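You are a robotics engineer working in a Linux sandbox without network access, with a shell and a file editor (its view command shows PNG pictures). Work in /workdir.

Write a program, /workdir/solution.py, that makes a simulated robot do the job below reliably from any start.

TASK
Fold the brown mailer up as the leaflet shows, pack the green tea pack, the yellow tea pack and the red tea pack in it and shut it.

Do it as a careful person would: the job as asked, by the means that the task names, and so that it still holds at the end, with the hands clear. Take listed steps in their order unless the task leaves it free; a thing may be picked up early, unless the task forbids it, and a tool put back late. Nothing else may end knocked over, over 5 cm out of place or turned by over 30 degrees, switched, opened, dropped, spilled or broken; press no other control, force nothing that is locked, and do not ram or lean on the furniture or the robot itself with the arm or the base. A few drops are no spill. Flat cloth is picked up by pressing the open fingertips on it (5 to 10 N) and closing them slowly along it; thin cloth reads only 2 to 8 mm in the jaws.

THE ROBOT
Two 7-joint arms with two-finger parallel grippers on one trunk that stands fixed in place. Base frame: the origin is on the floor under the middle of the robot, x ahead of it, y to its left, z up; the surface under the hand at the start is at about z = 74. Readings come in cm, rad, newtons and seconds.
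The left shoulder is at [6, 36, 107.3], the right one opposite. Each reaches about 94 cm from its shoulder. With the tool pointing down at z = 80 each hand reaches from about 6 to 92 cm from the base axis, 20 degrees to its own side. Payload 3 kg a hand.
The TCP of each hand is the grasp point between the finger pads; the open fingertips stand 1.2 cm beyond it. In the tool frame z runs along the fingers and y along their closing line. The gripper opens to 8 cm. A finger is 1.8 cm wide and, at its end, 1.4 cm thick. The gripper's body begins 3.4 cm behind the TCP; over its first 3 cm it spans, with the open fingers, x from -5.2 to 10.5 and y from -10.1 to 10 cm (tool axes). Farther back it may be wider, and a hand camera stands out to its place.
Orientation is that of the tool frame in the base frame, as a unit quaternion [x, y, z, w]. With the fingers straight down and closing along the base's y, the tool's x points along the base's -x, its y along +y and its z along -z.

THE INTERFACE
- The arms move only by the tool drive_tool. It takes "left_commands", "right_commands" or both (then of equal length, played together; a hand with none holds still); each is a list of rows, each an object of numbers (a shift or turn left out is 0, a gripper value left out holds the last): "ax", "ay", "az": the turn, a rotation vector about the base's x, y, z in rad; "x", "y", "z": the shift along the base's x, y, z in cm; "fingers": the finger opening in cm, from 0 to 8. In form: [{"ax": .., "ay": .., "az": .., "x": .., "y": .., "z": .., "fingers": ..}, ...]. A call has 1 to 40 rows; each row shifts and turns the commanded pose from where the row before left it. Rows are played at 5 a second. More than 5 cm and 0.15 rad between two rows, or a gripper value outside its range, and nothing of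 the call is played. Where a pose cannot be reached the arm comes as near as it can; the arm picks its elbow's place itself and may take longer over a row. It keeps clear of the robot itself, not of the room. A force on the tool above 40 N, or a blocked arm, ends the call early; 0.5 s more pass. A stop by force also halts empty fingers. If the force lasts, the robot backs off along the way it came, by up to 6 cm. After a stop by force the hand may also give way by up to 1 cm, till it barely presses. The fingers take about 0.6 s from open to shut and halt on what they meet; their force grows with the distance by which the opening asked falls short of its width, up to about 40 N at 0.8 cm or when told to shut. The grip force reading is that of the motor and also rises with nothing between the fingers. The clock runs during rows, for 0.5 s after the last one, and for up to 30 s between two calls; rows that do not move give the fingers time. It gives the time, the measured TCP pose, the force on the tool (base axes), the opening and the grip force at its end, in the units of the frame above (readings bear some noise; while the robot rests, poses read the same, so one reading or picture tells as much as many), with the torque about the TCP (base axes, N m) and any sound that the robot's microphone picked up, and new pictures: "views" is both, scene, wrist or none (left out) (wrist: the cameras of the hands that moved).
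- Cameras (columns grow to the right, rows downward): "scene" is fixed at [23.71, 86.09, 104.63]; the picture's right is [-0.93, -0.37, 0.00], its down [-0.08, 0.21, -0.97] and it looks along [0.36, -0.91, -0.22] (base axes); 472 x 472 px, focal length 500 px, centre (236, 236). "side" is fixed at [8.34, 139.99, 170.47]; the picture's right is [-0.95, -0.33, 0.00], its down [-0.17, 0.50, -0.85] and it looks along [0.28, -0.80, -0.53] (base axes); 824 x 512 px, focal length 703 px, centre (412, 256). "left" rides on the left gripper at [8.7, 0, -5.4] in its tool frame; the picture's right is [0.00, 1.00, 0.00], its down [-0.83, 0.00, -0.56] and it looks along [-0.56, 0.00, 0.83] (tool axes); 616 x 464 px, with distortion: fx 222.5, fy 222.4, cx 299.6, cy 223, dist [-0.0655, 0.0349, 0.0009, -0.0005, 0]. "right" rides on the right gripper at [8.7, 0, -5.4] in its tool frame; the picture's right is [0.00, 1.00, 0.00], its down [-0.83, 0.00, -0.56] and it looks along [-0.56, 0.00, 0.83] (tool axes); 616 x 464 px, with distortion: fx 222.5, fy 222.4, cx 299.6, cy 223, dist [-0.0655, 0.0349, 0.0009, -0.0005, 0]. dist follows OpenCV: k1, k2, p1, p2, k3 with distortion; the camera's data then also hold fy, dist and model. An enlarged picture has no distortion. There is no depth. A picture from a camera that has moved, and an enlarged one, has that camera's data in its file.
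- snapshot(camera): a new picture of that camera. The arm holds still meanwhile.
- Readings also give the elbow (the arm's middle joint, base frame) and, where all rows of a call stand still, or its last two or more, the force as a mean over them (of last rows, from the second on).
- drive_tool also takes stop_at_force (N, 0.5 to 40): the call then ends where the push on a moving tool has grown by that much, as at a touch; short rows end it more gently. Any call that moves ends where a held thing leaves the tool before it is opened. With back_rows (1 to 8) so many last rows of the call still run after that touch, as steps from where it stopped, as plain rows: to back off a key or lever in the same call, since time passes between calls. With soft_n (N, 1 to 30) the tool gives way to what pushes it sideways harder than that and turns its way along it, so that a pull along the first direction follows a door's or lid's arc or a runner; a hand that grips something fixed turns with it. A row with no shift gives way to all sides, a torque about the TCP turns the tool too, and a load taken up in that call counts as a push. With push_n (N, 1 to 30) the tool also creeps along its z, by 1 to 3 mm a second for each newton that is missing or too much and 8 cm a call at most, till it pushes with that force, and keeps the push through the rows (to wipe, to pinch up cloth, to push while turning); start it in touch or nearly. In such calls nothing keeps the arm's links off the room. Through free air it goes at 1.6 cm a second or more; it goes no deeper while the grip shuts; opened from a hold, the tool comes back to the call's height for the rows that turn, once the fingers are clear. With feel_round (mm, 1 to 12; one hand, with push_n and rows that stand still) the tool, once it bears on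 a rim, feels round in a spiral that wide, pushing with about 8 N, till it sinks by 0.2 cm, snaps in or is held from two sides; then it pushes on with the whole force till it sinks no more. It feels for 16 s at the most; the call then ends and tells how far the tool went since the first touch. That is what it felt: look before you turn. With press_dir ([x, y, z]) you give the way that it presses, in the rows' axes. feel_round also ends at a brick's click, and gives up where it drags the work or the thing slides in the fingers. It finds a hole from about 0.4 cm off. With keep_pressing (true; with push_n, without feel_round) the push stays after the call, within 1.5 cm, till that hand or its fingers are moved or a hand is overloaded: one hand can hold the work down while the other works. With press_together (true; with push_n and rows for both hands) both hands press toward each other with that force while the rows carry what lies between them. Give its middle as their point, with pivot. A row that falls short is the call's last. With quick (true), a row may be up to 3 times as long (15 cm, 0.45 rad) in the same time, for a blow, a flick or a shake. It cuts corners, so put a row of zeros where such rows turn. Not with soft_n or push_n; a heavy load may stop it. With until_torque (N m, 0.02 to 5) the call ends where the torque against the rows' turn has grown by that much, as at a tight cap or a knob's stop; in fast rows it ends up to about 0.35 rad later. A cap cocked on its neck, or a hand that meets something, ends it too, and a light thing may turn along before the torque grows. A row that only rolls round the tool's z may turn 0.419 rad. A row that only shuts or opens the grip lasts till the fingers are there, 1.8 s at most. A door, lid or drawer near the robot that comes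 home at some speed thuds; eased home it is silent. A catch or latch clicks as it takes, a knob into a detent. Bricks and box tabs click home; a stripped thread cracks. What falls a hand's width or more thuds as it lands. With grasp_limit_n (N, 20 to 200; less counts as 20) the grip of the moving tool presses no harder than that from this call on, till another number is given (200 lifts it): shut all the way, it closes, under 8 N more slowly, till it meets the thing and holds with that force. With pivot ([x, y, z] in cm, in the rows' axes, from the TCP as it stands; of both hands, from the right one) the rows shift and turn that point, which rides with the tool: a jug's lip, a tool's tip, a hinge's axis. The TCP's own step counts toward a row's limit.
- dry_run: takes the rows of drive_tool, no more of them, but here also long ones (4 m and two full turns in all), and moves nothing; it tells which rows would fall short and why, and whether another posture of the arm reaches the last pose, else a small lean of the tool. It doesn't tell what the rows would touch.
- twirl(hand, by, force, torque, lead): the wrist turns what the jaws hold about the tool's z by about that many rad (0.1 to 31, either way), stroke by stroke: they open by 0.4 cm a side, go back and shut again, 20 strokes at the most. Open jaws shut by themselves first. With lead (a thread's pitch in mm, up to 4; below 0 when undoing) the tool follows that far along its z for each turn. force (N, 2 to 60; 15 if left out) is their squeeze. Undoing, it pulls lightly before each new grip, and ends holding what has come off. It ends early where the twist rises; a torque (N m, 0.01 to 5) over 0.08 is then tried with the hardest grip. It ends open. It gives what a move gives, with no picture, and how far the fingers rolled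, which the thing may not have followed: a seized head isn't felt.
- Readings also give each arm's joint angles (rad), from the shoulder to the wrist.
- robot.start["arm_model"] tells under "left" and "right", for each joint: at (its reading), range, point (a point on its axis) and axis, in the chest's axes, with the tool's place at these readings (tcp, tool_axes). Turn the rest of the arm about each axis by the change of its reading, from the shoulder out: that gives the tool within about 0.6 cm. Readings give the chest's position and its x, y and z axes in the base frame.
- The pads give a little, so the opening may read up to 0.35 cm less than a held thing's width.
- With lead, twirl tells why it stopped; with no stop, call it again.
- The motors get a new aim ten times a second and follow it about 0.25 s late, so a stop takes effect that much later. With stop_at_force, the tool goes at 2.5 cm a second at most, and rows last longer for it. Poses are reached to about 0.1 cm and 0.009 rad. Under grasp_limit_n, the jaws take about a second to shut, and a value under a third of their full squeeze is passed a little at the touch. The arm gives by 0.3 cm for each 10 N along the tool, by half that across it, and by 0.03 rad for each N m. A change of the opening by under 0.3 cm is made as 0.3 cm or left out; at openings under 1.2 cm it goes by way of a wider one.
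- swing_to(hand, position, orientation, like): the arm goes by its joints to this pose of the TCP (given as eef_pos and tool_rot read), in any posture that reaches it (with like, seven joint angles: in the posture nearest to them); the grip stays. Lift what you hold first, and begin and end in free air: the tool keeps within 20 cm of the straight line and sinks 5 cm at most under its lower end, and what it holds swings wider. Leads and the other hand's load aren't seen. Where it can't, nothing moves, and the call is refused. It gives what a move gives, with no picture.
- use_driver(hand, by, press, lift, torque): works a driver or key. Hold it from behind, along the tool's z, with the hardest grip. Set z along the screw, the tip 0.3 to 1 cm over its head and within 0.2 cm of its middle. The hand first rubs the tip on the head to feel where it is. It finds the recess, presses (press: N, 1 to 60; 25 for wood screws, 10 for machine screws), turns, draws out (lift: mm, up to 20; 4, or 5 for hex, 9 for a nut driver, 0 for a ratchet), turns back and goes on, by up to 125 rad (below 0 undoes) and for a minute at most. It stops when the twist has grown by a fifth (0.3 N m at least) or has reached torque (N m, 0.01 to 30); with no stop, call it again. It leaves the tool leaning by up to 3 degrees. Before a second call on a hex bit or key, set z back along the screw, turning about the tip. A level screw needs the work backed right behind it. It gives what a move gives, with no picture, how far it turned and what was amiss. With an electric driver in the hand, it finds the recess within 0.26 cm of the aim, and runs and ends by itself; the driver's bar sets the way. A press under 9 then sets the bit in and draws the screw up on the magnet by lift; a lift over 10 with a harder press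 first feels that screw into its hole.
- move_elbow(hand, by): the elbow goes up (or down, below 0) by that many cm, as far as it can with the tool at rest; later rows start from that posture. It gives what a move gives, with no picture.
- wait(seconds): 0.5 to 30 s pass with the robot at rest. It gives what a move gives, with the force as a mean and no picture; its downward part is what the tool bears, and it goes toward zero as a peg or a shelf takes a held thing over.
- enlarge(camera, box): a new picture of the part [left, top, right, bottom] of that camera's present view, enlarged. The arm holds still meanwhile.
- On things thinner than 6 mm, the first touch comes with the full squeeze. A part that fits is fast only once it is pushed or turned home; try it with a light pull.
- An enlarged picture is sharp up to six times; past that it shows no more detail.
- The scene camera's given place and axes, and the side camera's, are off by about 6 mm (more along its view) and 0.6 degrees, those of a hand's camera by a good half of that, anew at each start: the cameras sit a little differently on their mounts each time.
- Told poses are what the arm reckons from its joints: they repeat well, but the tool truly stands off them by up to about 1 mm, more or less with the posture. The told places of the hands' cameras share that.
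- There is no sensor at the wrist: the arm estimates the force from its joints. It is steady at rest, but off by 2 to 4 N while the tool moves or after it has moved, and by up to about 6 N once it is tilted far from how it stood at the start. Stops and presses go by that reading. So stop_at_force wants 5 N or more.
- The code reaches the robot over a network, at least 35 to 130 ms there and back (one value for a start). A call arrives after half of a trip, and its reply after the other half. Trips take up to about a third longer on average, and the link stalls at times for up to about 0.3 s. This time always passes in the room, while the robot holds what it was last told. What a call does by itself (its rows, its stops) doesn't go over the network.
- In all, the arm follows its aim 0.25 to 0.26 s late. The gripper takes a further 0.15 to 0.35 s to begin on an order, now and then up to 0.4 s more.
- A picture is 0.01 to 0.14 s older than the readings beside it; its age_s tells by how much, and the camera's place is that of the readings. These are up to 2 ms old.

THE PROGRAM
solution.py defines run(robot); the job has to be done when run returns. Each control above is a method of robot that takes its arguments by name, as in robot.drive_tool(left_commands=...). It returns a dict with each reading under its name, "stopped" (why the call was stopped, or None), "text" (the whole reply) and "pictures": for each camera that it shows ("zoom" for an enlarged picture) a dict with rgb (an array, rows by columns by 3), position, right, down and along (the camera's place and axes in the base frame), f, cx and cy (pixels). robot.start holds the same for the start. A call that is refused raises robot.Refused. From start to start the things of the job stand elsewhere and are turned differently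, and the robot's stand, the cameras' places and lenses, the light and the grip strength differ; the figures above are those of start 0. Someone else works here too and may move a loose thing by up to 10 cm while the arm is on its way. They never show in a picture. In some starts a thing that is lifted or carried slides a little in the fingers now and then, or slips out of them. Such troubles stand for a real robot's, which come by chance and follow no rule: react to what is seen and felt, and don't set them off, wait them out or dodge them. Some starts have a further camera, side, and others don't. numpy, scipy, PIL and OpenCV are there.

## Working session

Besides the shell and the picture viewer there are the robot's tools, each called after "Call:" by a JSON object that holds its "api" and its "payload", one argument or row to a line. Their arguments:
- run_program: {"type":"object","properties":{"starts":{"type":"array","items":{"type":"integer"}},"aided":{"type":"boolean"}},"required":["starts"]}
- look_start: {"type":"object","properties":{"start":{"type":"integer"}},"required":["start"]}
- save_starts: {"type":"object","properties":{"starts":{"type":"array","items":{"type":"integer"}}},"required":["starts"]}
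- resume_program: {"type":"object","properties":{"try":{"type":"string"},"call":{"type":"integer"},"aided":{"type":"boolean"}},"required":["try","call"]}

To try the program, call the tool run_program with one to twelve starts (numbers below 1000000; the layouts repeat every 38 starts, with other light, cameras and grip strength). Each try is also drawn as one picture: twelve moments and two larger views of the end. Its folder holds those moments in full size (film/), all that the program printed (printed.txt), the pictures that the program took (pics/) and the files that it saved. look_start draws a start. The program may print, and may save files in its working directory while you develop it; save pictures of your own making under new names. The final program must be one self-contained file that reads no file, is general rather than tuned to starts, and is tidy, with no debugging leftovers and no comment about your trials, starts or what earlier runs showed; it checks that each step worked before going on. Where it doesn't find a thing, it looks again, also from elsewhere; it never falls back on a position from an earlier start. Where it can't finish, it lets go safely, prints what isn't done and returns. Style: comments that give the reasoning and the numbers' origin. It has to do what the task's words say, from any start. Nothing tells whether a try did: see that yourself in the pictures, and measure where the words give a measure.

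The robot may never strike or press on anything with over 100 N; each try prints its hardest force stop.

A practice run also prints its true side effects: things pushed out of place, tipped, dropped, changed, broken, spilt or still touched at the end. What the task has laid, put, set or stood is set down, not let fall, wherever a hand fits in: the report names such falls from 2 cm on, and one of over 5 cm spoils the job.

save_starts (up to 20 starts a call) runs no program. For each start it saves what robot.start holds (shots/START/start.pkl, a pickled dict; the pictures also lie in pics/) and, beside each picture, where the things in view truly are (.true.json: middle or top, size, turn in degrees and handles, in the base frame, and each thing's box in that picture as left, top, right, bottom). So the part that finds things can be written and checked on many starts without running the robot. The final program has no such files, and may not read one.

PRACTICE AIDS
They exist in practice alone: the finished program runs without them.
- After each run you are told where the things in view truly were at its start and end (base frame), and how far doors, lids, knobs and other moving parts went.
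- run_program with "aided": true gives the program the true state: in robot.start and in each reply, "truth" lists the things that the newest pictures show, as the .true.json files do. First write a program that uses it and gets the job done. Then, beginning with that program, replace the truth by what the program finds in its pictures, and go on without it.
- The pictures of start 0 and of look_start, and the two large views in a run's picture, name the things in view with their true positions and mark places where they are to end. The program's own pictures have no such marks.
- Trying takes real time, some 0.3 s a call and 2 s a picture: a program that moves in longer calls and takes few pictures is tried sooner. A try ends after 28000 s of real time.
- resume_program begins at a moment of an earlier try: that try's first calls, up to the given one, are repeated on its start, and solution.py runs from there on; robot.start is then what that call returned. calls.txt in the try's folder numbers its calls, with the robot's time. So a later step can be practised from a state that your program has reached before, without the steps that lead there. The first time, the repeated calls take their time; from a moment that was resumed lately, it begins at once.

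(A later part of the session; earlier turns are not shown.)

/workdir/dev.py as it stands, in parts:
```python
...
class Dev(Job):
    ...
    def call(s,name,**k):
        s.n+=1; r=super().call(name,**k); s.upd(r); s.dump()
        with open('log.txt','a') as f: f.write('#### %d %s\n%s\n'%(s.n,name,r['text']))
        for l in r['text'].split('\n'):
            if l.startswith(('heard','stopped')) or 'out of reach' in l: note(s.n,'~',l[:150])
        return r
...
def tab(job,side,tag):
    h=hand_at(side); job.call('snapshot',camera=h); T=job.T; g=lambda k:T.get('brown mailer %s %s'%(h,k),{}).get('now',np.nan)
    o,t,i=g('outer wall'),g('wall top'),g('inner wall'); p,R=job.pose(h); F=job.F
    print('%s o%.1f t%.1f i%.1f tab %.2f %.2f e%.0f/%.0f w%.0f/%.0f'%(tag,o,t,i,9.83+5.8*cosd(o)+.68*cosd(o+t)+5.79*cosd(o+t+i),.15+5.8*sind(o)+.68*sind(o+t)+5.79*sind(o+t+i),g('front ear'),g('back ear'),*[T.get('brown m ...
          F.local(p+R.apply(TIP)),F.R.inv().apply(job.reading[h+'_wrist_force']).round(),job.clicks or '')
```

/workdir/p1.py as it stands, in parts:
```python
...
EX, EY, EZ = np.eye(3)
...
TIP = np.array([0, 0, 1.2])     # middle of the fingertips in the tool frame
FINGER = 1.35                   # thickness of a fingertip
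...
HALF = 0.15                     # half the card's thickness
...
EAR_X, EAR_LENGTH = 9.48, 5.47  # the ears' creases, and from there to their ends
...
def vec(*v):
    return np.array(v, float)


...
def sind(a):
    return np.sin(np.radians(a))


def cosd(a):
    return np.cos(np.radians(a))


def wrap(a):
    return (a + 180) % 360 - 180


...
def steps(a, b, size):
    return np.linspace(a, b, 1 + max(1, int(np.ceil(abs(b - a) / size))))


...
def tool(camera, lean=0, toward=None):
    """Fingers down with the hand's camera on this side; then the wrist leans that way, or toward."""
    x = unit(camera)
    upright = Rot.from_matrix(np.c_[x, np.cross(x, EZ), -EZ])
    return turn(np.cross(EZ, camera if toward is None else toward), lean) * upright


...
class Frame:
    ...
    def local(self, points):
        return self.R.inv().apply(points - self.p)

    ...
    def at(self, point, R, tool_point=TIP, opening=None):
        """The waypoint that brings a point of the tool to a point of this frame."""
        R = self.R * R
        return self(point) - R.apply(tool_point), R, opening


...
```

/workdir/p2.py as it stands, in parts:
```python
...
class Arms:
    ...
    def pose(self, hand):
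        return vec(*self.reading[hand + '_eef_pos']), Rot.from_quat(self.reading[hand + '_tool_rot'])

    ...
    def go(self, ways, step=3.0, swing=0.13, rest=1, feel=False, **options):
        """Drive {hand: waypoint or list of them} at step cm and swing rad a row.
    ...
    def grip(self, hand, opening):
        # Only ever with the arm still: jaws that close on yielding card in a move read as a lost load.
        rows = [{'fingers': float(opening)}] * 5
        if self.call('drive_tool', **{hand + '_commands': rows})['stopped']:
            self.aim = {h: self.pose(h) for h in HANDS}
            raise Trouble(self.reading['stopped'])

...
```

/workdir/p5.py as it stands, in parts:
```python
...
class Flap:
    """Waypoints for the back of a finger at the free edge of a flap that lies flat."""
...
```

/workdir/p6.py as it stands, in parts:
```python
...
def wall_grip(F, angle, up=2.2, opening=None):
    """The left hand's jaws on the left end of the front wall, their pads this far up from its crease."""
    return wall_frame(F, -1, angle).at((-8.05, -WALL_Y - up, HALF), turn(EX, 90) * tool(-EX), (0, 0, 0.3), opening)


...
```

```bash
cd /workdir && cat p6.py
```

```text
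# ---------------------------------------------------------------- walls

def wall_grip(F, angle, up=2.2, opening=None):
    """The left hand's jaws on the left end of the front wall, their pads this far up from its crease."""
    return wall_frame(F, -1, angle).at((-8.05, -WALL_Y - up, HALF), turn(EX, 90) * tool(-EX), (0, 0, 0.3), opening)


def raise_walls(job):
    """Stand the front and the back wall up, and leave both in the left hand's keeping.

    Neither can be overbent far enough to stand alone. The right hand raises each by its ear; the
    left one pinches the front wall so deep that the end of its body lies on the back wall's ear.
    """
    F, front, back = job.F, (1, -1), (1, 1)
    # Both wrists will lean toward the robot. With the elbows up they would pass through the
    # straight position, where two joints have to spin against each other.
    job.settle('left', ELBOW_OUT)
    job.settle('right', ELBOW_IN)
    rest = job.angles.get(('wall', -1), 0)
    job.approach({'right': ear_grip(F, front, 22, rest, back=3.5, opening=5)})
    take_ear(job, 'right', F, front, 22, rest)
    job.angles['wall', -1] = 65
    job.go({'right': [ear_grip(F, front, 22, a) for a in steps(rest, 66, 5)]})
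    job.hover({'left': wall_grip(F, 65, 9, 2)})
    job.go({'left': wall_grip(F, 65, 9)})
    job.go({'left': wall_grip(F, 65)}, step=1)
    job.pinch('left', 'front wall')
    leave_ear(job, 'right', F, front, 22, 66)
    job.lift(['right'], 14)
    job.go({'left': [wall_grip(F, a) for a in steps(65, 83, 4)]})
    job.angles['wall', -1] = 83

    # The wrist cannot follow the back wall all the way in one grip. Held at 58 degrees it rests at 30.
    rest = job.angles.get(('wall', 1), 0)
    ready = ear_grip(F, back, 38 if rest < 25 else 68, rest, back=3.5, opening=5)
    job.hover({'right': ready})
    job.go({'right': ready})
    job.angles['wall', 1] = 90
    if rest < 25:
        take_ear(job, 'right', F, back, 38, rest)
        job.go({'right': [ear_grip(F, back, 38, a) for a in steps(rest, 58, 5)]})
        job.wait(4)
        rest = 30
        job.go({'right': [ear_grip(F, back, 38, a) for a in steps(58, rest, 5)]})
        job.grip('right', 2.5)
    take_ear(job, 'right', F, back, 68, rest)
    job.go({'right': [ear_grip(F, back, 68, a) for a in steps(rest, 92, 4)]})

    job.go({'left': wall_grip(F, 95, 2.1)}, swing=0.05, rest=2)
    job.angles['wall', -1] = 92
    leave_ear(job, 'right', F, back, 68, 92)


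def roll_side(job, side):
    """Take a side's strip up by its end and roll it over the ears, till the jaws are astride it."""
    hand, F = hand_at(side), job.F
    flap = Flap(F, (side * SIDE_X, -0.5), side, SIDE_LENGTH, opening=6)
    job.hover({hand: flap.ready()})
    for _ in range(5):
        job.go({hand: [raised(flap.ready(), 8), flap.ready()]})
        flap.raise_edge(job, hand, 4)
        # The strip bends at all three creases at once; the wrist leans out to keep its body off the end.
        job.go({hand: [flap.under(a, np.interp(a, (20, 45), (11.5, 10.7)), np.interp(a, (20, 40, 70, 90), (-2, 22, 22, 12)))
                       for a in steps(20, 88, 4)]}, step=1)
        view = job.view(hand)
        where_it_lay = F([(side * X, Y, 0) for X in range(17, 22) for Y in range(-5, 6)])
        job.share = np.nanmean(view.sample(view.mask('brown'), view.project(where_it_lay), np.nan))
        if job.share < 0.4:
            break
    else:
        raise Trouble(f'the strip on the {hand} does not come up')
    # The outer wall now lies against the ears, and the inner one turns about their top edge.
    job.go({hand: [flap.under(a, 4.4, np.interp(a, (90, 150), (12, 0)), (-0.5, 5.95))
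                   for a in steps(90, 180, 8)]}, step=1)
    job.go({hand: [F.at((side * X, -0.5, z), tool(-EY)) for X, z in ((9.23, 4.5), (9.49, 3.2), (9.49, 2.6))]}, step=0.5)


def lock_side(job, side):
    """Press the inner wall out against the ears and down, till its two tabs click into the floor's slots."""
    hand, F = hand_at(side), job.F

    def pad(X, z):
        """The inner finger's pad at X, with the jaws 3 cm apart."""
        return F.at((side * (X + 1.5), -0.5, z), tool(-EY))

    job.grip(hand, 3)
    job.clicks = 0
    for depth in (0.45, 0.3, 0.15, 0.15):
        # The wall ends up at X = 9; the two arms give 0.1 cm a newton, so 10.3 is a push of 13 N.
        job.go({hand: pad(7.8, 1.8)}, step=0.3)
        job.go({hand: pad(10.3, 2.25)}, step=0.15, rest=2)
        # The gripper's body meets the top strip at 1.65 and presses 25 N harder for each cm more. The
        # tabs need some 30 N, and slip in as the finger lets the wall off the ears.
        for X in (10, 9.6, 9.2, 8.8):
            if not job.go({hand: pad(X, depth)}, step=0.1, rest=2, feel=True) or job.clicks > 1:
                break
        job.go({hand: pad(8.5, 2.6)}, step=0.3, rest=2)
        job.resync(hand)
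        if job.clicks > 1:
            break
    if not job.clicks:
        raise Trouble(f'the tabs on the {hand} have not clicked home')
    job.grip(hand, 6)
    job.angles.update({(name, side): 90 for name in ('outer', 'top', 'inner')})


def change_hands(job):
    """The right side keeps both walls up; the right hand takes the box so that the left is free."""
    def hold(back=0, opening=None):
        return job.F.at((7.2, -WALL_Y, 3.9), tool(EX, 10), (0, 0, back), opening)

    job.hover({'right': hold(5, 3)})
    job.go({'right': hold(5)})
    job.go({'right': hold()}, step=1)
    job.pinch('right', 'front wall')
    if job.holds_card('left'):
        job.go({'left': wall_grip(job.F, 89, 2.1)}, swing=0.05)
        job.grip('left', 3)
    job.angles['wall', -1] = 90


def fold_next(job):
    """The next step toward the open box; False once it stands."""
    if ('inner', 1) in job.angles:
        job.look()
    else:
        walls = [wall for wall in (('wall', -1), ('wall', 1)) if wall in job.angles]
        job.look(walls)
        if all(job.angles[wall] < 10 for wall in walls) and lay_out(job):
            return True
        raise_walls(job)
        roll_side(job, 1)
        lock_side(job, 1)
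    change_hands(job)
    roll_side(job, -1)
    lock_side(job, -1)
    job.grip('right', 3)
    return False


def pack_next(job):
    """Put the next pack in; False if all are in."""
    job.face()
    job.locate(job.views, ['lid'])
    job.packed = [c for c in PACKS if is_packed(job, c)]
    waiting = [c for c in PACKS if c not in job.packed]
    if waiting:
        job.find_pack(waiting[0], [job.view(h) for h in HANDS])
        put_in(job, waiting[0])
    return bool(waiting)


# ---------------------------------------------------------------- lid

def lid_frame(F, lid):
    """The upright lid tipped forward by this angle."""
    return F.about(LID_HINGE, EX, lid)


def tuck_frame(F, lid, tuck):
    return lid_frame(F, lid).about(LID_HINGE + LID_LENGTH * EZ, EX, tuck)


def on_lid(lid, r):
    """The point of the lid's outer face r short of the ridge between lid and tuck."""
    return lid_frame(ORIGIN, lid)(LID_HINGE + (0, HALF, LID_LENGTH - r))


def on_tuck(lid, tuck, r, off=HALF):
    """The point of the tuck's outer face r beyond that ridge."""
    return tuck_frame(ORIGIN, lid, tuck)(LID_HINGE + (0, off, LID_LENGTH + r))


def tuck_grip(F, side, lid=0, tuck=0, back=0, opening=None):
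    """Jaws on the tuck's end, toward this side of the box and the camera toward the other."""
    return tuck_frame(F, lid, tuck).at(LID_HINGE + (4 * side, 0, LID_LENGTH + 3.9), tool(-side * EX), (0, 0, back), opening)


def take_tuck(job, side):
    hand = hand_at(-side)
    job.approach({hand: tuck_grip(job.F, side, back=4, opening=6)})
    job.go({hand: tuck_grip(job.F, side)}, step=1.5)
    job.pinch(hand, 'tuck')
    return hand


def fold_wing(job, side):
    """Sweep a wing round with a level hand and squeeze it against the lid: from 163 degrees it
    springs back to 96 and so passes inside the wall. The other hand holds the lid meanwhile."""
    hand, F, gap = hand_at(side), job.F, 3.4

    def pad(x, y, opening=None):
        """The tip of the front finger's pad x outward and y back from the wing's crease."""
        return F.at(LID_HINGE + (side * (WING_X + x), y + gap / 2, 6.3), tool(-side * EX, 85, side * EX), TIP, opening)

    def behind(angle, r):
        """The front finger's back against the wing at this angle."""
        return pad(r * cosd(angle) + HALF * sind(angle), FINGER - r * sind(angle) + HALF * cosd(angle))

    holder = take_tuck(job, side)
    job.go({holder: tuck_grip(F, side, back=-0.1)})     # a little weight on the box, or it slides
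    job.fly({hand: pad(14, 3, gap)})
    job.go({hand: pad(3.9, 2.3)})
    job.go({hand: [behind(a, np.interp(a, (0, 40), (3.9, 4.3))) for a in steps(0, 90, 7)]}, step=1)
    job.go({hand: [pad(-1.4, -2.8), pad(-2.9, -2.15)]}, step=0.6)
    job.grip(hand, 1.2)
    job.wait(4)
    job.grip(hand, gap)
    job.go({hand: [pad(-1.4, -2.8), pad(1.5, -2.95)]}, step=0.6)
    job.go({hand: pad(14, -1)})
    job.fly({hand: home(hand)})
    job.grip(holder, 6)
    job.angles['wing', side] = 96


def start_tuck(job):
    """Bend the tuck as far as a pinching wrist can: from 50 degrees it springs back to 25."""
    hand = take_tuck(job, -1)
    pressed = Frame(job.F.p - 0.35 * EZ, job.F.R)       # about 12 N down keep the light box from sliding
    job.go({hand: [tuck_grip(pressed, -1, 0, a) for a in steps(0, 50, 5)]})
    job.wait(3)
    job.go({hand: [tuck_grip(pressed, -1, 0, a) for a in steps(50, 28, 5)]})
    job.grip(hand, 5)
    job.go({hand: tuck_grip(job.F, -1, 0, 28, back=5)})
    job.angles['tuck'] = 25


def crease_tuck(job):
    """Press the tuck on to 98 degrees under the gripper's body; it rests at 55.

    A push from straight above runs down the upright lid and so cannot shift the box.
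    """
    def roof(lid, tuck, lean, up=0):
        """The body on the tuck, the shut fingers half a centimetre in front of its end."""
        card = [on_tuck(lid, tuck, r, off) for r in np.linspace(0, TUCK_LENGTH, 27) for off in (HALF, -HALF)]
        leaning = turn(EX, lean)
        _, y, z = leaning.inv().apply(card + [on_lid(lid, 0)]).T
        tips = z.max() - PALM + up
        # The fingers' backs thicken toward the body.
        front = (y - np.interp(z - tips, (0, 1.5, 4.25), (FINGER, 1.43, 2.48))).min() - 0.5 - 0.4 * up
        return job.F.at(leaning.apply((0, front, tips)), leaning * tool(-EX), TIP, 0)

    job.approach({'left': roof(2, 25, 0, 2.5)})
    job.go({'left': roof(2, 25, 0, 0.3)}, step=0.6)
    job.go({'left': [roof(*x) for x in path((2, 25, 0), (4, 60, 0), (4, 98, 12))]}, step=0.8)
    job.wait(3)
    job.go({'left': [roof(*x) for x in path((4, 98, 12), (3, 50, 0), size=8)]})
    job.angles['tuck'] = 55


def shut_lid(job):
    """Take the ridge between open jaws and carry the tuck inside the front wall.

    The tuck's end clears that wall only from 102 degrees on, and its spring against the wall is what
    keeps the lid shut, so it is bent to 110 and no more. The front fingertip bends it while the lid
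    is still steep and the push goes downward; then the rear one takes over the lid.
    """
    F, gap, rear = job.F, 6.5, 6.6

    def jaws(point, lean, y, opening=None):
        """The point between the fingertips y behind their middle, on this point of the mailer."""
        leaning = turn(EX, lean)
        return F.at(point - y * leaning.apply(EY), leaning * tool(EX), TIP, opening)

    def astride(lid, front):
        """The tuck's angle and the hand's lean with both fingertips touching."""
        tuck = brentq(lambda t: np.linalg.norm(on_lid(lid, rear) - on_tuck(lid, t, front)) - gap, 60, 150)
        _, y, z = on_lid(lid, rear) - on_tuck(lid, tuck, front)
        return tuck, np.degrees(np.arctan2(z, y))

    lid, tuck = job.angles['lid'], job.angles['tuck']
    bent, lean = astride(30, 3.7)
    job.approach({'right': jaws(on_tuck(lid, tuck, 3.7, 2.5), lean, -gap / 2, gap)})
    job.go({'right': jaws(on_tuck(lid, tuck, 3.7), lean, -gap / 2)}, step=0.5)
    job.go({'right': [jaws(on_tuck(*x, 3.7), lean, -gap / 2)
                     for x in path((lid, tuck), (max(lid, 10), 85), (30, bent))]}, step=0.8)
    # Letting the front fingertip creep up the tuck keeps the rear one loaded, and the box pressed down.
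    job.go({'right': [jaws(on_lid(a, rear), astride(a, front)[1], gap / 2)
                     for a, front in path((30, 3.7), (45, 3.2), (60, 2.8), (73, 2.4), size=2)]}, step=0.8)
    lean = astride(73, 2.4)[1]
    job.go({'right': jaws(on_lid(74, rear), lean, 4, 8)}, step=0.25, rest=3)
    job.go({'right': [jaws(on_lid(a, rear), lean * (90 - a) / 16, 4) for a in steps(74, 93, 2)]})
    job.wait(5)
    job.lift(['right'], 14)
    job.angles.update(lid=90, tuck=90)


def close_next(job):
    """The next step toward the shut mailer; False once it is shut."""
    job.face()
    if job.angles['lid'] > 80:
        job.measure('lid', range(20, 96, 2))
    job.locate(job.views, ['lid'])
    if job.angles['lid'] > 80:
        return False
    flat = [side for side in (1, -1) if job.measure(('wing', side), range(0, 125, 4)) < 80]
    tuck = job.measure('tuck', range(0, 95, 3))
    if flat:
        fold_wing(job, flat[0])
    elif tuck < 15:
        start_tuck(job)
    elif tuck < 42:
        crease_tuck(job)
    else:
        shut_lid(job)
    return True


# ---------------------------------------------------------------- the job

def put_back(job):
    """Take a pack that is still in the jaws back the way it came, and set it down."""
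    if job.load and job.opening(job.load[0]) > 2:
        hand, trail = job.load
        here = min(range(len(trail)), key=lambda i: np.linalg.norm(trail[i][0] - job.aim[hand][0]))
        job.go({hand: trail[max(here, 1):0:-1]})
        lower(job, hand, trail[0])
        release(job, hand)
    job.load = None


def withdraw(job):
    """Draw the hands back along their fingers. One that pinches the mailer goes last and opens wide,
    since the friction of a wall that springs against a finger would lift it."""
    for hand in sorted(HANDS, key=job.holds_card):
        if job.holds_card(hand):
            job.grip(hand, 8)
        p, R = job.aim[hand]
        if p[2] < TABLE + job.ceiling():
            job.go({hand: (p - 6 * R.apply(EZ), None)}, step=1.5)


def let_go(job):
    """Free both hands without dropping or dragging anything, and take them home."""
    for step in (put_back, withdraw, Job.park):
        for _ in range(2):
            with suppress(Trouble):
                step(job)
                break


def persist(job, step):
    """Repeat a step till it says that nothing is left; after trouble it starts from a new look."""
    troubles = 0
    for _ in range(30):
        try:
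            if not step(job):
                return
        except Trouble as trouble:
            troubles += 1
            if troubles > 6:
                raise
            print(f'Trying again, as {trouble}.')
            let_go(job)
    raise Trouble('it does not come out as it should')


STAGES = (('finding the blank', Job.survey), ('folding the box', fold_next),
          ('packing the tea', pack_next), ('shutting the lid', close_next))


def run(robot):
    job = Job(robot)
    for i, (_, step) in enumerate(STAGES):
        try:
            persist(job, step)
        except Trouble as trouble:
            let_go(job)
            print(f'Stopped, as {trouble}. Not done:', ', '.join(name for name, _ in STAGES[i:]))
            return
    print('The mailer is folded, packed and shut.')
```

```bash
cd /workdir && cat dev.py e_tab.py e_show.py; cat nv.py loc.py
```

```text
import pickle
np.set_printoptions(precision=2,suppress=True,legacy='1.25')
def note(*a):
    with open('notes.txt','a') as f: print(*a,file=f)
def short(name): return ''.join(w[0] for w in name.split()[2:]).upper()
class Dev(Job):
    def __init__(s,robot):
        s.n=0; s.T={}; s.stage=0
        if STATE: robot.start.update({k:v for k,v in MODEL.items() if k not in robot.start})
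        super().__init__(robot); s.upd(robot.start)
        if STATE:
            s.n=N0; s.stage,F,s.angles,s.table,cams,s.packed=STATE; s.F=Frame.flat(*F)
            for c,(m,t) in zip(s.cameras.values(),cams): c.mount=vec(*m); c.table_tone=vec(*t)
    def dump(s):
        if s.F and s.table:
            with open('states.txt','a') as f: print(s.n,(s.stage,(*map(float,s.F.p[:2]),float(s.F.yaw)),{k:float(v) for k,v in s.angles.items()},tuple(map(float,s.table)),[(c.mount.tolist(),c.table_tone.tolist()) for c in s.cameras.values()],s.packed),file=f)
    def upd(s,r):
        tr=r.get('truth')
        if isinstance(tr,dict): tr=tr.get('things',tr)
        for t in tr or []:
            o=s.T.get(t['name']); s.T[t['name']]=dict(t,n=s.n)
            if o and ('pack' in t['name'] or t['name']=='brown mailer') and np.linalg.norm(np.subtract(o['centre'],t['centre']))>1: note(s.n,'moved',t['name'],o['centre'],t['centre'],t['yaw'],t.get('tilt'))
    def call(s,name,**k):
        s.n+=1; r=super().call(name,**k); s.upd(r); s.dump()
        with open('log.txt','a') as f: f.write('#### %d %s\n%s\n'%(s.n,name,r['text']))
        for l in r['text'].split('\n'):
            if l.startswith(('heard','stopped')) or 'out of reach' in l: note(s.n,'~',l[:150])
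        return r
    def resync(s,h):
        d=s.pose(h)[0]-s.aim[h][0]
        if np.linalg.norm(d)>.2: note(s.n,'drift',h[0],d)
        super().resync(h)
    def hinges(s): return ' '.join('%s=%.0f'%(short(n),t['now']) for n,t in sorted(s.T.items()) if 'now' in t and t['n']>=s.n-1 and abs(t['now'])>1.5)
    def ang(s,tag,hands=HANDS):
        for h in hands: s.call('snapshot',camera=h)
        note(s.n,tag,s.hinges(),s.off(),*[vec(*s.reading[h+'_wrist_force']).round() for h in HANDS])
    def off(s):
        m=s.T.get('brown mailer'); return 'off %s %.1f'%(s.F.local(vec(*m['centre']))[:2],wrap(m['yaw']-s.F.yaw)) if m else ''
    def locate(s,views,loose=(),cameras=()):
        try: super().locate(views,loose,cameras)
        finally:
            if s.F: note(s.n,'locate q%.2f'%s.share,s.F.p[:2],'%.1f'%s.F.yaw,s.off(),*['%s=%.0f'%(k,s.angles.get(k,0)) for k in loose],s.hinges(),*[c.mount*[1,1,1,57,57,57] for c in cameras])
    def measure(s,crease,choices):
        a=super().measure(crease,choices)
        if a: note(s.n,'measure',crease,a)
        return a
    def confirm(s,hands):
        try: super().confirm(hands)
        finally: note(s.n,'confirm %.2f'%s.share)
    def find_pack(s,c,views,lying=None):
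        F=super().find_pack(c,views,lying); t=s.T.get(c+' tea pack')
        note(s.n,'pack',c,F.p[:2],'q%.2f'%s.share,s.packs[c][1]['z'],*(('off',F.local(vec(*t['centre']))[:2],'%.0f'%(wrap(2*(t['yaw']-F.yaw))/2)) if t else ())); return F
def traced(f):
    def g(job,*a,**k):
        note(job.n,'>>',f.__name__,*a); r=f(job,*a,**k)
        if f.__name__=='roll_side': note(job.n,'lay%.2f'%job.share)
        return r
    return g
for name in 'set_aside put_in fold_ear slide_blank raise_walls roll_side lock_side change_hands fold_wing start_tuck crease_tuck shut_lid let_go'.split(): globals()[name]=traced(globals()[name])
UPTO=9
def run(robot):
    job=Dev(robot)
    for i,(what,step) in enumerate(STAGES[:UPTO]):
        if i<job.stage: continue
        job.stage=i; job.dump(); note(job.n,'== stage',i,job.table)
        try: persist(job,step)
        except Trouble as e: let_go(job); print('STOP',job.n,what,e); return
    print('done',job.n)
def tab(job,side,tag):
    h=hand_at(side); job.call('snapshot',camera=h); T=job.T; g=lambda k:T.get('brown mailer %s %s'%(h,k),{}).get('now',np.nan)
    o,t,i=g('outer wall'),g('wall top'),g('inner wall'); p,R=job.pose(h); F=job.F
    print('%s o%.1f t%.1f i%.1f tab %.2f %.2f e%.0f/%.0f w%.0f/%.0f'%(tag,o,t,i,9.83+5.8*cosd(o)+.68*cosd(o+t)+5.79*cosd(o+t+i),.15+5.8*sind(o)+.68*sind(o+t)+5.79*sind(o+t+i),g('front ear'),g('back ear'),*[T.get('brown mailer %s wall'%k,{}).get('now',np.nan) for k in('front','back')]),
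          F.local(p+R.apply(TIP)),F.R.inv().apply(job.reading[h+'_wrist_force']).round(),job.clicks or '')
def run(robot):
    job=Dev(robot); side=1; hand='right'; F=job.F
    def pad(X,z): return F.at((side*(X+1.5),-0.5,z),tool(-EY))
    tab(job,1,'start'); job.grip(hand,3); tab(job,1,'gap3')
def show(job,tag,keys=('back wall','left back ear','right back ear','right front ear','right outer wall','right wall top','right inner wall')):
    for c in ('scene','left','right'): job.call('snapshot',camera=c)
    g=lambda k:job.T.get('brown mailer '+k,{}); F=job.F; L=Frame(job.pose('left')[0],job.pose('left')[1]); e=g('left back ear')
    print(tag,*['%s=%.0f'%(short('a b '+k),g(k)['now']) for k in keys if g(k).get('n',0)>job.n-3],'| ear in hand',L.local(vec(*e['centre'])).round(1) if e.get('n',0)>job.n-3 else '',
      'box',F.local(vec(*job.T['brown mailer']['centre'])).round(1),'%.0f'%wrap(job.T['brown mailer']['yaw']-F.yaw),*[F.R.inv().apply(job.reading[h+'_wrist_force']).round() for h in HANDS])
"""nv.py RUN [-a]: one line per step of each start of a run"""
import sys,glob,re
for d in sorted(glob.glob('runs/%s*'%sys.argv[1].replace('_','_start'))):
    print('##',d[5:]); out=[]; A=int(sys.argv[2]) if len(sys.argv)>2 and sys.argv[2][0]!='-' else 0
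    for l in open(d+'/notes.txt'):
        l=re.sub(r'\s+',' ',l).replace('[ ','[').replace(' ]',']').replace(', ',',').strip(); n,k=l.split()[:2]
        if int(n)<A: continue
        if '-a' in sys.argv: out.append('\n'+l[:170]); continue
        if k=='>>': out.append('\n%s %s'%(n,l.split('>> ')[1][:22]))
        elif k=='==': out.append('\n'+l)
        elif k=='confirm': out.append('c'+l.split()[2][1:] if float(l.split()[2])<.96 else '')
        elif k=='locate':
            m=re.search(r'q(\S+) .*?(?:off (\[.*?\] \S+))? ?((?:lid=\S+ )?(?:[A-Z]+=\S+ ?)*)( \[.*)?$',l); t='q%s %s %s'%(m[1][1:],m[2] or '',m[3])
            if out and out[-1].startswith('q'): out.pop()
            out.append(t)
        elif k=='measure': out.append('' if 'ear' in l else l.split('measure ')[1].replace("'",''))
        elif k=='pack': out.append(l[len(n)+6:][:60] if float(re.search(r'q(\S+)',l)[1])<.7 or ' 3.0' not in l else '')
        elif k=='moved': out.append('' if '-m' not in sys.argv else l[len(n):].replace(' tea pack',''))
        elif k=='~': out.append('' if 'as much as was asked' in l else '!%s %s'%(n,l[len(n)+3:].replace('the force on the tool passed its limit at','')[:60]))
        else: out.append(l[:200])
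    t=''
    for o in out:
        if o.startswith('q') and t.split('\n')[-1].count(' q.'): t=t[:t.rindex(' q.')]+''.join(' '+w for w in t[t.rindex(' q.'):].split(' ') if w.startswith('!'))
        t+=(' '+o if o else '')
    print(t.replace(' \n','\n').strip())
"""loc.py RUN_START A B: hand poses and forces in the box frame (last state)"""
import sys,re,glob,numpy as np
from scipy.spatial.transform import Rotation as Rot
run='runs/'+sys.argv[1].replace('_','_start'); a,b=int(sys.argv[2]),int(sys.argv[3])
S=[l for l in open(run+'/states.txt') if int(l.split()[0])<=max(a,int(open(run+'/states.txt').readline().split()[0]))]; x,y,yaw=eval(S[-1].split(' ',1)[1])[1]; R=Rot.from_euler('z',-yaw,degrees=True)
for blk in open(run+'/log.txt').read().split('#### ')[1:]:
    n=int(blk.split()[0])
    if a<=n<=b and 'eef_pos' in blk:
        g=lambda k:np.array(eval(re.search(r'^'+k+r': (.*)$',blk,re.M)[1])); o=[]
        for h in('left','right'):
            T=Rot.from_quat(g(h+'_tool_rot')); o.append('%s tip %5.2f %5.2f %5.2f F %3.0f %3.0f %3.0f o%.2f'%(h[0].upper(),*R.apply(g(h+'_eef_pos')+T.apply([0,0,1.2])-[x,y,74]),*R.apply(g(h+'_wrist_force')),g(h+'_opening')))
        print(n,*o,*[l[:40] for l in blk.split('\n') if l.startswith(('heard','stopped')) or 'out of reach' in l])
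```

```bash
cd /workdir && python nv.py 072_19 100 -a | cut -c1-130 | sed -n 1,22p; python loc.py 072_19 108 121
```

```text
## 072_start19
102 drift r [-0.22 0.07 -0.02]
105 locate q0.97 [51.41 0.05] -105.0 off [0.08 -0.09] -0.0 LFE=90 RBE=4
105 measure ('ear',1,1) 5
105 measure ('ear',-1,-1) 95
105 locate q0.97 [51.41 0.05] -105.0 off [0.08 -0.09] -0.0 LFE=90 RBE=4
105 pack green [56.97 45.15] q0.96 3.0 off [-0.18 0.19] 0
105 pack yellow [64.59 -35.52] q0.97 3.0 off [-0.28 0.13] 0
105 pack red [50.93 -33.35] q1.00 3.0 off [0.04 0.27] -0
105 >> fold_ear [(1,-1),(1,1),(-1,1)]
110 confirm 0.99
113 confirm 0.99
127 locate q0.89 [51.68 0.54] -105.9 off [0.09 -0.16] -0.1 LFE=90 RBE=4 RFE=13
127 measure ('ear',1,-1) 10
127 measure ('ear',1,1) 5
127 measure ('ear',-1,-1) 95
127 locate q0.96 [51.68 0.54] -105.9 off [0.09 -0.16] -0.1 LFE=90 RBE=4 RFE=13
127 pack green [56.93 45.14] q0.97 3.0 off [-0.19 0.15] 0
127 pack yellow [64.64 -35.55] q0.96 3.0 off [-0.34 0.15] 1
127 pack red [50.96 -33.36] q1.00 3.0 off [0.04 0.3] -0
127 >> fold_ear [(1,-1),(1,1),(-1,1)]
132 confirm 0.99
108 L tip -11.65 -0.02  8.71 F  -1  -1   2 o7.97 R tip 16.99 -8.48  8.77 F   0   1  -2 o0.00
111 L tip -11.64 -0.06  0.86 F  -0  -0   2 o7.97 R tip 17.07 -8.50  1.01 F   1   0  -1 o0.00
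114 L tip -11.62 -0.03  0.31 F  -3  -3   9 o7.97 R tip 17.08 -8.52  1.03 F   1   0  -1 o0.00
115 L tip -11.62 -0.03  0.31 F  -3  -2   9 o7.97 R tip 17.04 -8.52  0.09 F   2   0   4 o0.00
116 L tip -11.62 -0.03  0.31 F  -3  -3  10 o7.97 R tip 16.92 -8.51  0.08 F   2   2   1 o0.00
117 L tip -11.64 -0.01  0.32 F  -3  -2   9 o7.97 R tip 16.31 -8.44  0.09 F   8  -0   4 o0.00
118 L tip -11.72  0.05  0.32 F  -3  -1  10 o7.97 R tip 15.40 -8.47  2.52 F   4  -1   0 o0.00
119 L tip -11.69  0.02  0.32 F  -3  -1  10 o7.98 R tip  6.87 -8.50  1.65 F   1  -1  -2 o0.00
120 L tip -11.69  0.02  0.32 F  -3  -1  10 o7.98 R tip  6.87 -8.49  1.66 F   1  -0  -2 o0.00
121 L tip -11.69  0.02  0.32 F  -3  -1  10 o7.98 R tip 13.31 -8.47  7.77 F   0   1  -1 o0.00
```

```bash
cd /workdir && cat > e.py <<'E'
def run(robot):
    job=Dev(robot); F=job.F; hand='right'
    cam=int(np.sign(F.R.inv().apply(job.pose(hand)[1].apply(EX))[1])); print('cam',cam)
    flap=Flap(F,(EAR_X,-8.3),1,EAR_LENGTH,cam); L=flap.length
    def st(tag):
        job.call('snapshot',camera='right'); p,R=job.pose(hand); e=F.local(p+R.apply(TIP))
        t=job.T['brown mailer right front ear']; b=F.local(vec(*job.T['brown mailer']['centre']))
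        a=t['now']; print(tag,'ear %.1f'%a,'edge r,z %.2f %.2f'%(e[0]-FINGER-EAR_X-b[0],e[2]),'low corner %.2f %.2f'%(L*cosd(a)+HALF*sind(a),HALF+L*sind(a)-HALF*cosd(a)),'box',b[:2],'%.1f'%wrap(job.T['brown mailer']['yaw']-F.yaw),F.R.inv().apply(job.reading[hand+'_wrist_force']).round(1))
    job.aim['left']=F.at((-11.6,0,0.02),F.R.inv()*job.pose('left')[1])[:2]
    job.go({hand: flap.at(L + 0.7, -0.1)}, step=0.12, rest=2)
    flap.crease[2] += job.pose(hand)[0][2] - flap.at(0, 0)[0][2] - 0.03
    job.go({hand: [flap.at(L + 0.7, 0.1), flap.at(L + 0.6, 0)]}); st('before')
    job.go({hand: flap.at(L - 0.25, 0)}, step=0.12); st('pushed')
    for z in steps(0,2.5,0.4)[1:]:
        job.go({hand: flap.at(np.sqrt(L*L-z*z)-0.25-0.08*z,z)}); st('z%.1f'%z)
        if 1<z<1.2 : job.call('enlarge',camera='right',box=[220,200,400,340])
E
./mk res 072_start19 114 e.py
```

```text
(no output)
```

Call:
{"api": "resume_program", "payload": {
  "try": "072_start19",
  "call": 114,
  "aided": true
}}

```text
start 19: the program ran to its end; ended at 217 s after 20 calls; force stops 0; side effects: parcel is still touched; parcel right front ear is still touched; parcel left side is still touched; parcel left roll is still touched; parcel left inner is still touched; picture: runs/076_start19/film.png
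truly, at the start (base frame, cm): brown mailer middle [55.9, 17.3, 74.1], turned -164.0 degrees; green tea pack middle [57.4, 39.3, 75.5], turned 122.0 degrees; brown mailer inside top [56.0, 16.9, 74.3], turned -164.0 degrees; yellow tea pack middle [64.3, -35.4, 75.5], turned 2.0 degrees; red tea pack middle [51.2, -23.9, 75.5], turned 66.0 degrees; brown mailer left front ear middle [65.1, 29.0, 74.1], turned to -0.0 degrees (shut 90.0, open 0.0); brown mailer front wall middle [53.5, 25.7, 74.1], turned to 0.0 degrees (shut 90.0, open 0.0); brown mailer left outer wall middle [68.1, 20.8, 74.1], turned to -0.0 degrees (shut 90.0, open 0.0); brown mailer left wall top middle [71.2, 21.7, 74.1], turned to 0.0 degrees (shut 90.0, open 0.0); brown mailer left inner wall middle [74.3, 22.6, 74.1], turned to 0.0 degrees (shut 90.0, open 0.0); brown mailer right front ear middle [41.8, 22.3, 74.1], turned to -0.0 degrees (shut 90.0, open 0.0); brown mailer tuck flap middle [62.9, -7.4, 74.1], turned to -0.0 degrees (shut 90.0, open 0.0); brown mailer left back ear middle [69.9, 12.3, 74.1], turned to 0.0 degrees (shut 90.0, open 0.0); brown mailer back wall middle [58.3, 8.8, 74.1], turned to -0.0 degrees (shut 90.0, open 0.0); brown mailer right outer wall middle [43.6, 13.8, 74.1], turned to -0.0 degrees (shut 90.0, open 0.0); brown mailer right wall top middle [40.5, 12.9, 74.1], turned to 0.0 degrees (shut 90.0, open 0.0)
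truly, at the end (base frame, cm): brown mailer middle [51.4, 0.3, 74.1], turned -106.0 degrees; green tea pack middle [56.9, 44.9, 75.5], turned 122.0 degrees; brown mailer inside top [51.8, 0.2, 74.3], turned -106.0 degrees; yellow tea pack middle [64.3, -35.4, 75.5], turned 2.0 degrees; red tea pack middle [50.7, -33.2, 75.5], turned 66.0 degrees; brown mailer left outer wall middle [54.9, 12.6, 74.1], turned to -0.0 degrees (shut 90.0, open 0.0); brown mailer right front ear middle [39.8, -8.7, 75.3], turned to 26.0 degrees (shut 90.0, open 0.0); brown mailer left wall top middle [55.8, 15.7, 74.1], turned to 0.0 degrees (shut 90.0, open 0.0); brown mailer left inner wall middle [56.6, 18.7, 74.2], turned to 0.0 degrees (shut 90.0, open 0.0); brown mailer right wall top middle [47.1, -15.1, 74.2], turned to -0.0 degrees (shut 90.0, open 0.0); brown mailer left back ear middle [63.0, 9.6, 74.2], turned to 0.2 degrees (shut 90.0, open 0.0); brown mailer left front ear middle [45.6, 11.8, 76.8], turned to 89.9 degrees (shut 90.0, open 0.0); brown mailer right outer wall middle [47.9, -12.0, 74.2], turned to 0.0 degrees (shut 90.0, open 0.0); brown mailer right inner wall middle [46.2, -18.2, 74.2], turned to 0.0 degrees (shut 90.0, open 0.0); brown mailer front wall middle [43.0, 2.7, 74.2], turned to 0.2 degrees (shut 90.0, open 0.0); brown mailer back wall middle [59.9, -2.1, 74.1], turned to -0.0 degrees (shut 90.0, open 0.0)
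truly, parts that move: brown mailer left front ear turns from 90 (shut) to 0 (open) degrees: -0 at the start, -0 to 156.3 on the way, 89.9 at the end; brown mailer front wall turns from 90 (shut) to 0 (open) degrees: 0 at the start, -0.1 to 0.2 on the way, 0.2 at the end; brown mailer left outer wall turns from 90 (shut) to 0 (open) degrees: -0 at the start, -0 to -0 on the way, -0 at the end; brown mailer left wall top turns from 90 (shut) to 0 (open) degrees: 0 at the start, 0 to 0.1 on the way, 0 at the end; brown mailer left inner wall turns from 90 (shut) to 0 (open) degrees: 0 at the start, -0.1 to 0 on the way, 0 at the end; brown mailer right front ear turns from 90 (shut) to 0 (open) degrees: -0 at the start, -0 to 26 on the way, 26 at the end; brown mailer tuck flap turns from 90 (shut) to 0 (open) degrees: -0 at the start, -0 to -0 on the way, 0 at the end; brown mailer left back ear turns from 90 (shut) to 0 (open) degrees: 0 at the start, 0 to 0.2 on the way, 0.2 at the end
cam -1
before ear 0.1 edge r,z 6.00 0.06 low corner 5.47 0.01 box [ 0.08 -0.09] -0.0 [ 0.6  0.8 -0.1]
pushed ear -0.0 edge r,z 5.37 0.07 low corner 5.47 0.00 box [ 0.08 -0.09] -0.0 [ 8.8 -0.4  4. ]
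z0.4 ear 2.7 edge r,z 5.36 0.35 low corner 5.47 0.26 box [-0.14 -0.04] -1.0 [ 4.3 -2.  -1.3]
z0.7 ear 6.3 edge r,z 5.35 0.69 low corner 5.45 0.60 box [-0.14 -0.04] -1.0 [ 4.9 -1.7 -1.7]
z1.1 ear 9.7 edge r,z 5.29 0.99 low corner 5.42 0.92 box [-0.14 -0.04] -1.0 [ 4.5 -0.6 -1.5]
z1.4 ear 13.9 edge r,z 5.22 1.37 low corner 5.35 1.32 box [-0.14 -0.04] -1.0 [ 5.8 -2.6 -2.9]
z1.8 ear 17.5 edge r,z 5.14 1.71 low corner 5.26 1.65 box [-0.23 -0.07] -1.0 [ 5.4 -1.8 -1.7]
z2.1 ear 21.6 edge r,z 4.99 2.11 low corner 5.14 2.02 box [-0.23 -0.07] -1.0 [ 6.7 -0.5 -1.8]
z2.5 ear 26.0 edge r,z 4.80 2.52 low corner 4.98 2.41 box [-0.23 -0.07] -1.0 [ 7.4 -2.   0.1]
```

```bash
cd /workdir && python nv.py 072_4 195 -a | cut -c1-150 | sed -n 1,24p; python loc.py 072_4 236 256 | cut -c1-140; echo; python nv.py 072_19 230 -a | grep -n "lock_side\|click" | head
```

```text
## 072_start4
198 locate q0.95 [51. 0.51] -106.3 off [0.04 -0.09] 0.3 LBE=91 LFE=92 RBE=90 RFE=93
198 measure ('ear',1,-1) 95
198 measure ('ear',1,1) 120
198 measure ('ear',-1,1) 120
198 measure ('ear',-1,-1) 95
198 locate q0.95 [51. 0.51] -106.3 off [0.04 -0.09] 0.3 LBE=91 LFE=92 RBE=90 RFE=93
198 pack green [45.8 41.36] q0.99 3.0 off [0. 0.25] -0
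198 pack yellow [51.03 -33.21] q0.99 3.0 off [0.09 0.07] -1
198 pack red [43.1 -40.13] q1.00 3.0 off [0.15 0.06] 0
198 >> raise_walls
203 confirm 0.97
205 confirm 0.97
231 >> roll_side 1
242 lay0.00
242 >> lock_side 1
250 drift r [-0.02 0.23 0.07]
257 drift r [-0.04 0.21 0.11]
260 ~ stopped in row 23 (right hand): the force on the tool passed its limit at 40 N (the readings are from after the stop); the commanded pose is now
264 ~ stopped in row 21 (right hand): the force on the tool passed its limit at 43 N (the readings are from after the stop); the commanded pose is now
265 >> let_go
275 measure ('wall',-1) 60
275 measure ('wall',1) 40
275 locate q0.71 [51.15 -0.45] -107.5 off [-0. -0.16] -0.5 ('wall',-1)=53 ('wall',1)=45 LFE=92 RBE=81 RFE=90 RIW=64 ROW=51 RWT=37
236 L tip -7.89 -5.75  1.64 F   0   0   6 o0.26 R tip 26.89 -0.46  0.16 F   3  -1   4 o5.92
237 L tip -7.92 -5.75  1.64 F  -1  -0   5 o0.26 R tip 26.31 -0.46  0.17 F   7  -0   4 o5.86
238 L tip -8.09 -5.73  1.60 F  -4   0   5 o0.26 R tip 25.25 -0.44  4.07 F   4   2   0 o5.89
239 L tip -7.99 -5.73  1.59 F  -3   1   5 o0.26 R tip 14.65 -0.47  9.84 F   2   1   2 o5.95
241 L tip -7.90 -5.74  1.56 F   1   2   3 o0.26 R tip  9.27 -0.50  6.27 F  -0  -4   7 o5.95
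242 L tip -7.92 -5.77  1.59 F   0   1   5 o0.26 R tip  9.50 -0.44  2.56 F  -1   2   2 o5.98
243 L tip -7.82 -5.76  1.65 F   2   1   5 o0.26 R tip  9.47 -0.46  2.57 F  -1   1   1 o2.98
244 L tip -7.86 -5.78  1.60 F   2   1   4 o0.26 R tip  9.31 -0.48  1.88 F  -1   2   5 o2.98
245 L tip -7.35 -5.77  1.69 F  13   3   5 o0.26 R tip 11.25 -0.58  2.21 F -16  -2  -3 o3.14
246 L tip -7.50 -5.79  1.41 F  12   4  -2 o0.29 R tip 11.06 -0.57  1.64 F  -3  -8  30 o3.01
247 L tip -7.63 -5.75  1.42 F   9   4  -1 o0.29 R tip 10.91 -0.53  1.63 F   1  -6  30 o3.01
248 L tip -7.87 -5.76  1.44 F   3   4  -0 o0.29 R tip 10.60 -0.42  1.65 F   8  -5  30 o3.01
249 L tip -7.98 -5.76  1.43 F  -0   3   1 o0.29 R tip 10.43 -0.34  1.64 F  13  -2  30 o3.01
250 L tip -7.91 -5.76  1.54 F   1   2   4 o0.26 R tip  9.79 -0.59  2.67 F   1   2  -1 o2.98
251 L tip -7.91 -5.77  1.54 F   1   0   4 o0.26 R tip  9.11 -0.58  1.94 F   0   1   0 o2.98
252 L tip -7.41 -5.81  1.65 F  12   4   5 o0.26 R tip 11.19 -0.70  2.36 F -14  -0  -1 o3.10
253 L tip -7.52 -5.82  1.43 F  11   5  -1 o0.29 R tip 11.00 -0.64  1.65 F  -5  -7  32 o3.01
254 L tip -7.66 -5.78  1.43 F   8   6  -1 o0.29 R tip 10.86 -0.53  1.64 F   4  -8  33 o3.01
255 L tip -7.75 -5.77  1.42 F   5   4  -0 o0.29 R tip 10.70 -0.47  1.63 F   9  -8  33 o3.01
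256 L tip -7.98 -5.78  1.44 F  -1   3   1 o0.29 R tip 10.40 -0.39  1.63 F  15  -5  33 o2.98

3:237 >> lock_side 1
4:242 ~ heard: click,click
8:270 >> lock_side -1
9:274 ~ heard: click,click
```

```bash
cd /workdir && python loc.py 072_19 236 244 | cut -c1-140; cat e_tab.py | head -4 > e.py; cat >> e.py <<'E'
def run(robot):
    job=Dev(robot); side=1; hand='right'; F=job.F
    job.aim['left']=wall_grip(F,95,2.1)[:2]; job.aim['right']=F.at((9.49,-.5,2.6),tool(-EY))[:2]
    def pad(X,z): return F.at((side*(X+1.5),-0.5,z),tool(-EY))
    def t(tag):
        tab(job,1,tag); b=job.T['brown mailer']; print('    box',F.local(vec(*b['centre'])),'%.1f'%wrap(b['yaw']-F.yaw),b.get('tilt'))
    t('start'); job.grip(hand,3); t('gap3')
    job.go({hand: pad(7.8, 1.8)}, step=0.3); t('in')
    job.go({hand: pad(10.3, 2.25)}, step=0.15, rest=2); t('push')
    for X in (10,9.6,9.2,8.8):
        job.go({hand: pad(X, .45)}, step=0.1, rest=2, feel=True); t('X%.1f'%X)
        if X==9.6:
            for c in ('scene','right'): job.call('snapshot',camera=c)
E
./mk res 072_start4 242 e.py
```

```text
236 L tip -8.08 -5.74  1.53 F  -2   0   6 o0.27 R tip  9.43 -0.56  6.27 F   1  -2   5 o5.95
237 L tip -8.09 -5.76  1.55 F  -1   0   6 o0.27 R tip  9.64 -0.47  2.64 F   0   1   1 o5.98
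238 L tip -7.96 -5.81  1.61 F   1  -1   7 o0.27 R tip  9.57 -0.52  2.55 F  -3  -1  -3 o3.02
239 L tip -8.02 -5.82  1.59 F   1  -2   5 o0.27 R tip  9.45 -0.51  1.80 F  -1  -1  -1 o3.00
240 L tip -7.48 -5.82  1.68 F  12   2   7 o0.27 R tip 11.39 -0.66  2.24 F -14  -2  -5 o3.21
241 L tip -7.63 -5.76  1.44 F  10   4  -1 o0.27 R tip 11.20 -0.65  1.64 F  -4  -7  25 o3.06
242 L tip -7.77 -5.72  1.43 F   7   4   0 o0.29 R tip 10.99 -0.64  1.45 F   0  -5  21 o2.99 heard: click, click
243 L tip -8.00 -5.76  1.61 F   0   0   7 o0.29 R tip 10.05 -0.61  2.74 F   1  -0  -2 o2.98
244 L tip -8.01 -5.76  1.61 F   0   0   7 o0.29 R tip 10.05 -0.61  2.74 F   1  -0  -2 o5.98
```

Call:
{"api": "resume_program", "payload": {
  "try": "072_start4",
  "call": 242,
  "aided": true
}}

```text
start 4: the program ran to its end; ended at 480 s after 17 calls; force stops 0; side effects: parcel front is still touched; parcel right inner is still touched; parcel right roll is still touched; picture: runs/077_start4/film.png
truly, at the start (base frame, cm): brown mailer middle [59.9, 8.0, 74.1], turned 1.0 degrees; green tea pack middle [45.6, 41.2, 75.5], turned -51.0 degrees; brown mailer inside top [59.9, 8.4, 74.3], turned 1.0 degrees; yellow tea pack middle [48.0, -24.5, 75.5], turned 66.0 degrees; red tea pack middle [41.0, -8.4, 75.5], turned -149.0 degrees; brown mailer tuck flap middle [59.5, 33.7, 74.1], turned to -0.0 degrees (shut 90.0, open 0.0); brown mailer front wall middle [60.0, -0.8, 74.1], turned to 0.0 degrees (shut 90.0, open 0.0); brown mailer left front ear middle [47.9, -0.9, 74.1], turned to -0.0 degrees (shut 90.0, open 0.0); brown mailer lid middle [59.6, 25.4, 74.1], turned to -0.0 degrees (shut 90.0, open 0.0); brown mailer left lid wing middle [48.8, 25.4, 74.1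], turned to 0.0 degrees (shut 90.0, open 0.0); brown mailer right lid wing middle [70.5, 25.7, 74.1], turned to 0.0 degrees (shut 90.0, open 0.0); brown mailer right front ear middle [72.1, -0.5, 74.1], turned to -0.0 degrees (shut 90.0, open 0.0); brown mailer left outer wall middle [47.1, 7.8, 74.1], turned to -0.0 degrees (shut 90.0, open 0.0); brown mailer back wall middle [59.8, 16.8, 74.1], turned to -0.0 degrees (shut 90.0, open 0.0); brown mailer left wall top middle [43.9, 7.7, 74.1], turned to 0.0 degrees (shut 90.0, open 0.0); brown mailer left back ear middle [47.7, 16.4, 74.1], turned to 0.0 degrees (shut 90.0, open 0.0)
truly, at the end (base frame, cm): brown mailer middle [51.2, 0.4, 74.1], turned -106.0 degrees; green tea pack middle [45.6, 41.2, 75.5], turned -51.0 degrees; brown mailer inside top [51.5, 0.3, 74.3], turned -106.0 degrees; yellow tea pack middle [51.0, -33.1, 75.5], turned 66.0 degrees; red tea pack middle [43.2, -40.0, 75.5], turned -149.0 degrees; brown mailer right outer wall middle [48.4, -9.0, 77.1], turned to 89.9 degrees (shut 90.0, open 0.0); brown mailer right inner wall middle [48.6, -8.3, 77.3], turned to 108.1 degrees (shut 90.0, open 0.0); brown mailer right front ear middle [45.4, -7.8, 76.8], turned to 89.6 degrees (shut 90.0, open 0.0); brown mailer left front ear middle [50.7, 10.4, 76.9], turned to 91.5 degrees (shut 90.0, open 0.0); brown mailer right wall top middle [48.5, -8.7, 80.1], turned to 71.3 degrees (shut 90.0, open 0.0); brown mailer right back ear middle [52.0, -9.7, 77.2], turned to 89.5 degrees (shut 90.0, open 0.0); brown mailer left outer wall middle [54.8, 12.7, 74.2], turned to 0.8 degrees (shut 90.0, open 0.0); brown mailer front wall middle [45.6, 2.1, 77.0], turned to 91.5 degrees (shut 90.0, open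 0.0); brown mailer left back ear middle [57.5, 8.9, 77.2], turned to 81.5 degrees (shut 90.0, open 0.0); brown mailer left wall top middle [55.7, 15.8, 74.2], turned to -0.0 degrees (shut 90.0, open 0.0); brown mailer right lid wing middle [55.1, -12.0, 85.7], turned to 0.3 degrees (shut 90.0, open 0.0)
truly, parts that move: brown mailer tuck flap turns from 90 (shut) to 0 (open) degrees: -0 at the start, -0 to -0 on the way, -0 at the end; brown mailer front wall turns from 90 (shut) to 0 (open) degrees: 0 at the start, 0 to 92.3 on the way, 91.5 at the end; brown mailer left front ear turns from 90 (shut) to 0 (open) degrees: -0 at the start, -0 to 157.7 on the way, 91.5 at the end; brown mailer lid turns from 90 (shut) to 0 (open) degrees: -0 at the start, -0.1 to -0 on the way, 0 at the end; brown mailer left lid wing turns from 90 (shut) to 0 (open) degrees: 0 at the start, 0 to 0.2 on the way, 0.2 at the end; brown mailer right lid wing turns from 90 (shut) to 0 (open) degrees: 0 at the start, 0 to 0.3 on the way, 0.3 at the end; brown mailer right front ear turns from 90 (shut) to 0 (open) degrees: -0 at the start, -0 to 160.2 on the way, 89.6 at the end; brown mailer left outer wall turns from 90 (shut) to 0 (open) degrees: -0 at the start, -0 to 1 on the way, 0.8 at the end
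start o86.7 t58.4 i88.0 tab 6.13 1.70 e89/89 w92/nan [ 9.51 -0.45  2.57] [-1.  2.  2.] 
    box [0.08 0.13 0.2 ] 0.3 1
gap3 o88.7 t58.7 i103.7 tab 7.51 0.84 e90/89 w92/nan [ 9.49 -0.5   2.52] [-2.  1.  1.] 
    box [0.2  0.06 0.3 ] 0.3 1
in o88.7 t62.8 i100.1 tab 7.54 0.78 e90/89 w92/87 [ 9.29 -0.52  1.86] [-3.  1.  6.] 
    box [0.2  0.06 0.2 ] -0.7 1
push o90.2 t64.9 i114.9 tab 9.19 0.45 e90/90 w92/87 [11.23 -0.66  2.2 ] [-17.  -1.  -3.] 
    box [0.74 0.01 0.4 ] -0.7 1
X10.0 o90.0 t69.7 i110.3 tab 9.19 0.40 e90/90 w92/87 [11.07 -0.61  1.66] [ -5. -10.  28.] 
    box [0.61 0.08 0.1 ] -0.7 0
X9.6 o89.9 t70.7 i109.3 tab 9.19 0.39 e90/90 w92/87 [10.9  -0.52  1.64] [ 1. -6. 29.] 
    box [0.52 0.05 0.1 ] -0.7 0
X9.2 o89.9 t71.1 i108.7 tab 9.17 0.38 e90/90 w92/87 [10.62 -0.44  1.65] [ 7. -5. 30.] 
    box [0.17 0.16 0.1 ] -0.7 0
X8.8 o89.9 t71.3 i108.1 tab 9.13 0.38 e90/90 w92/87 [10.42 -0.34  1.63] [11. -3. 30.] 
    box [0.05 0.23 0.1 ] 0.3 0
```

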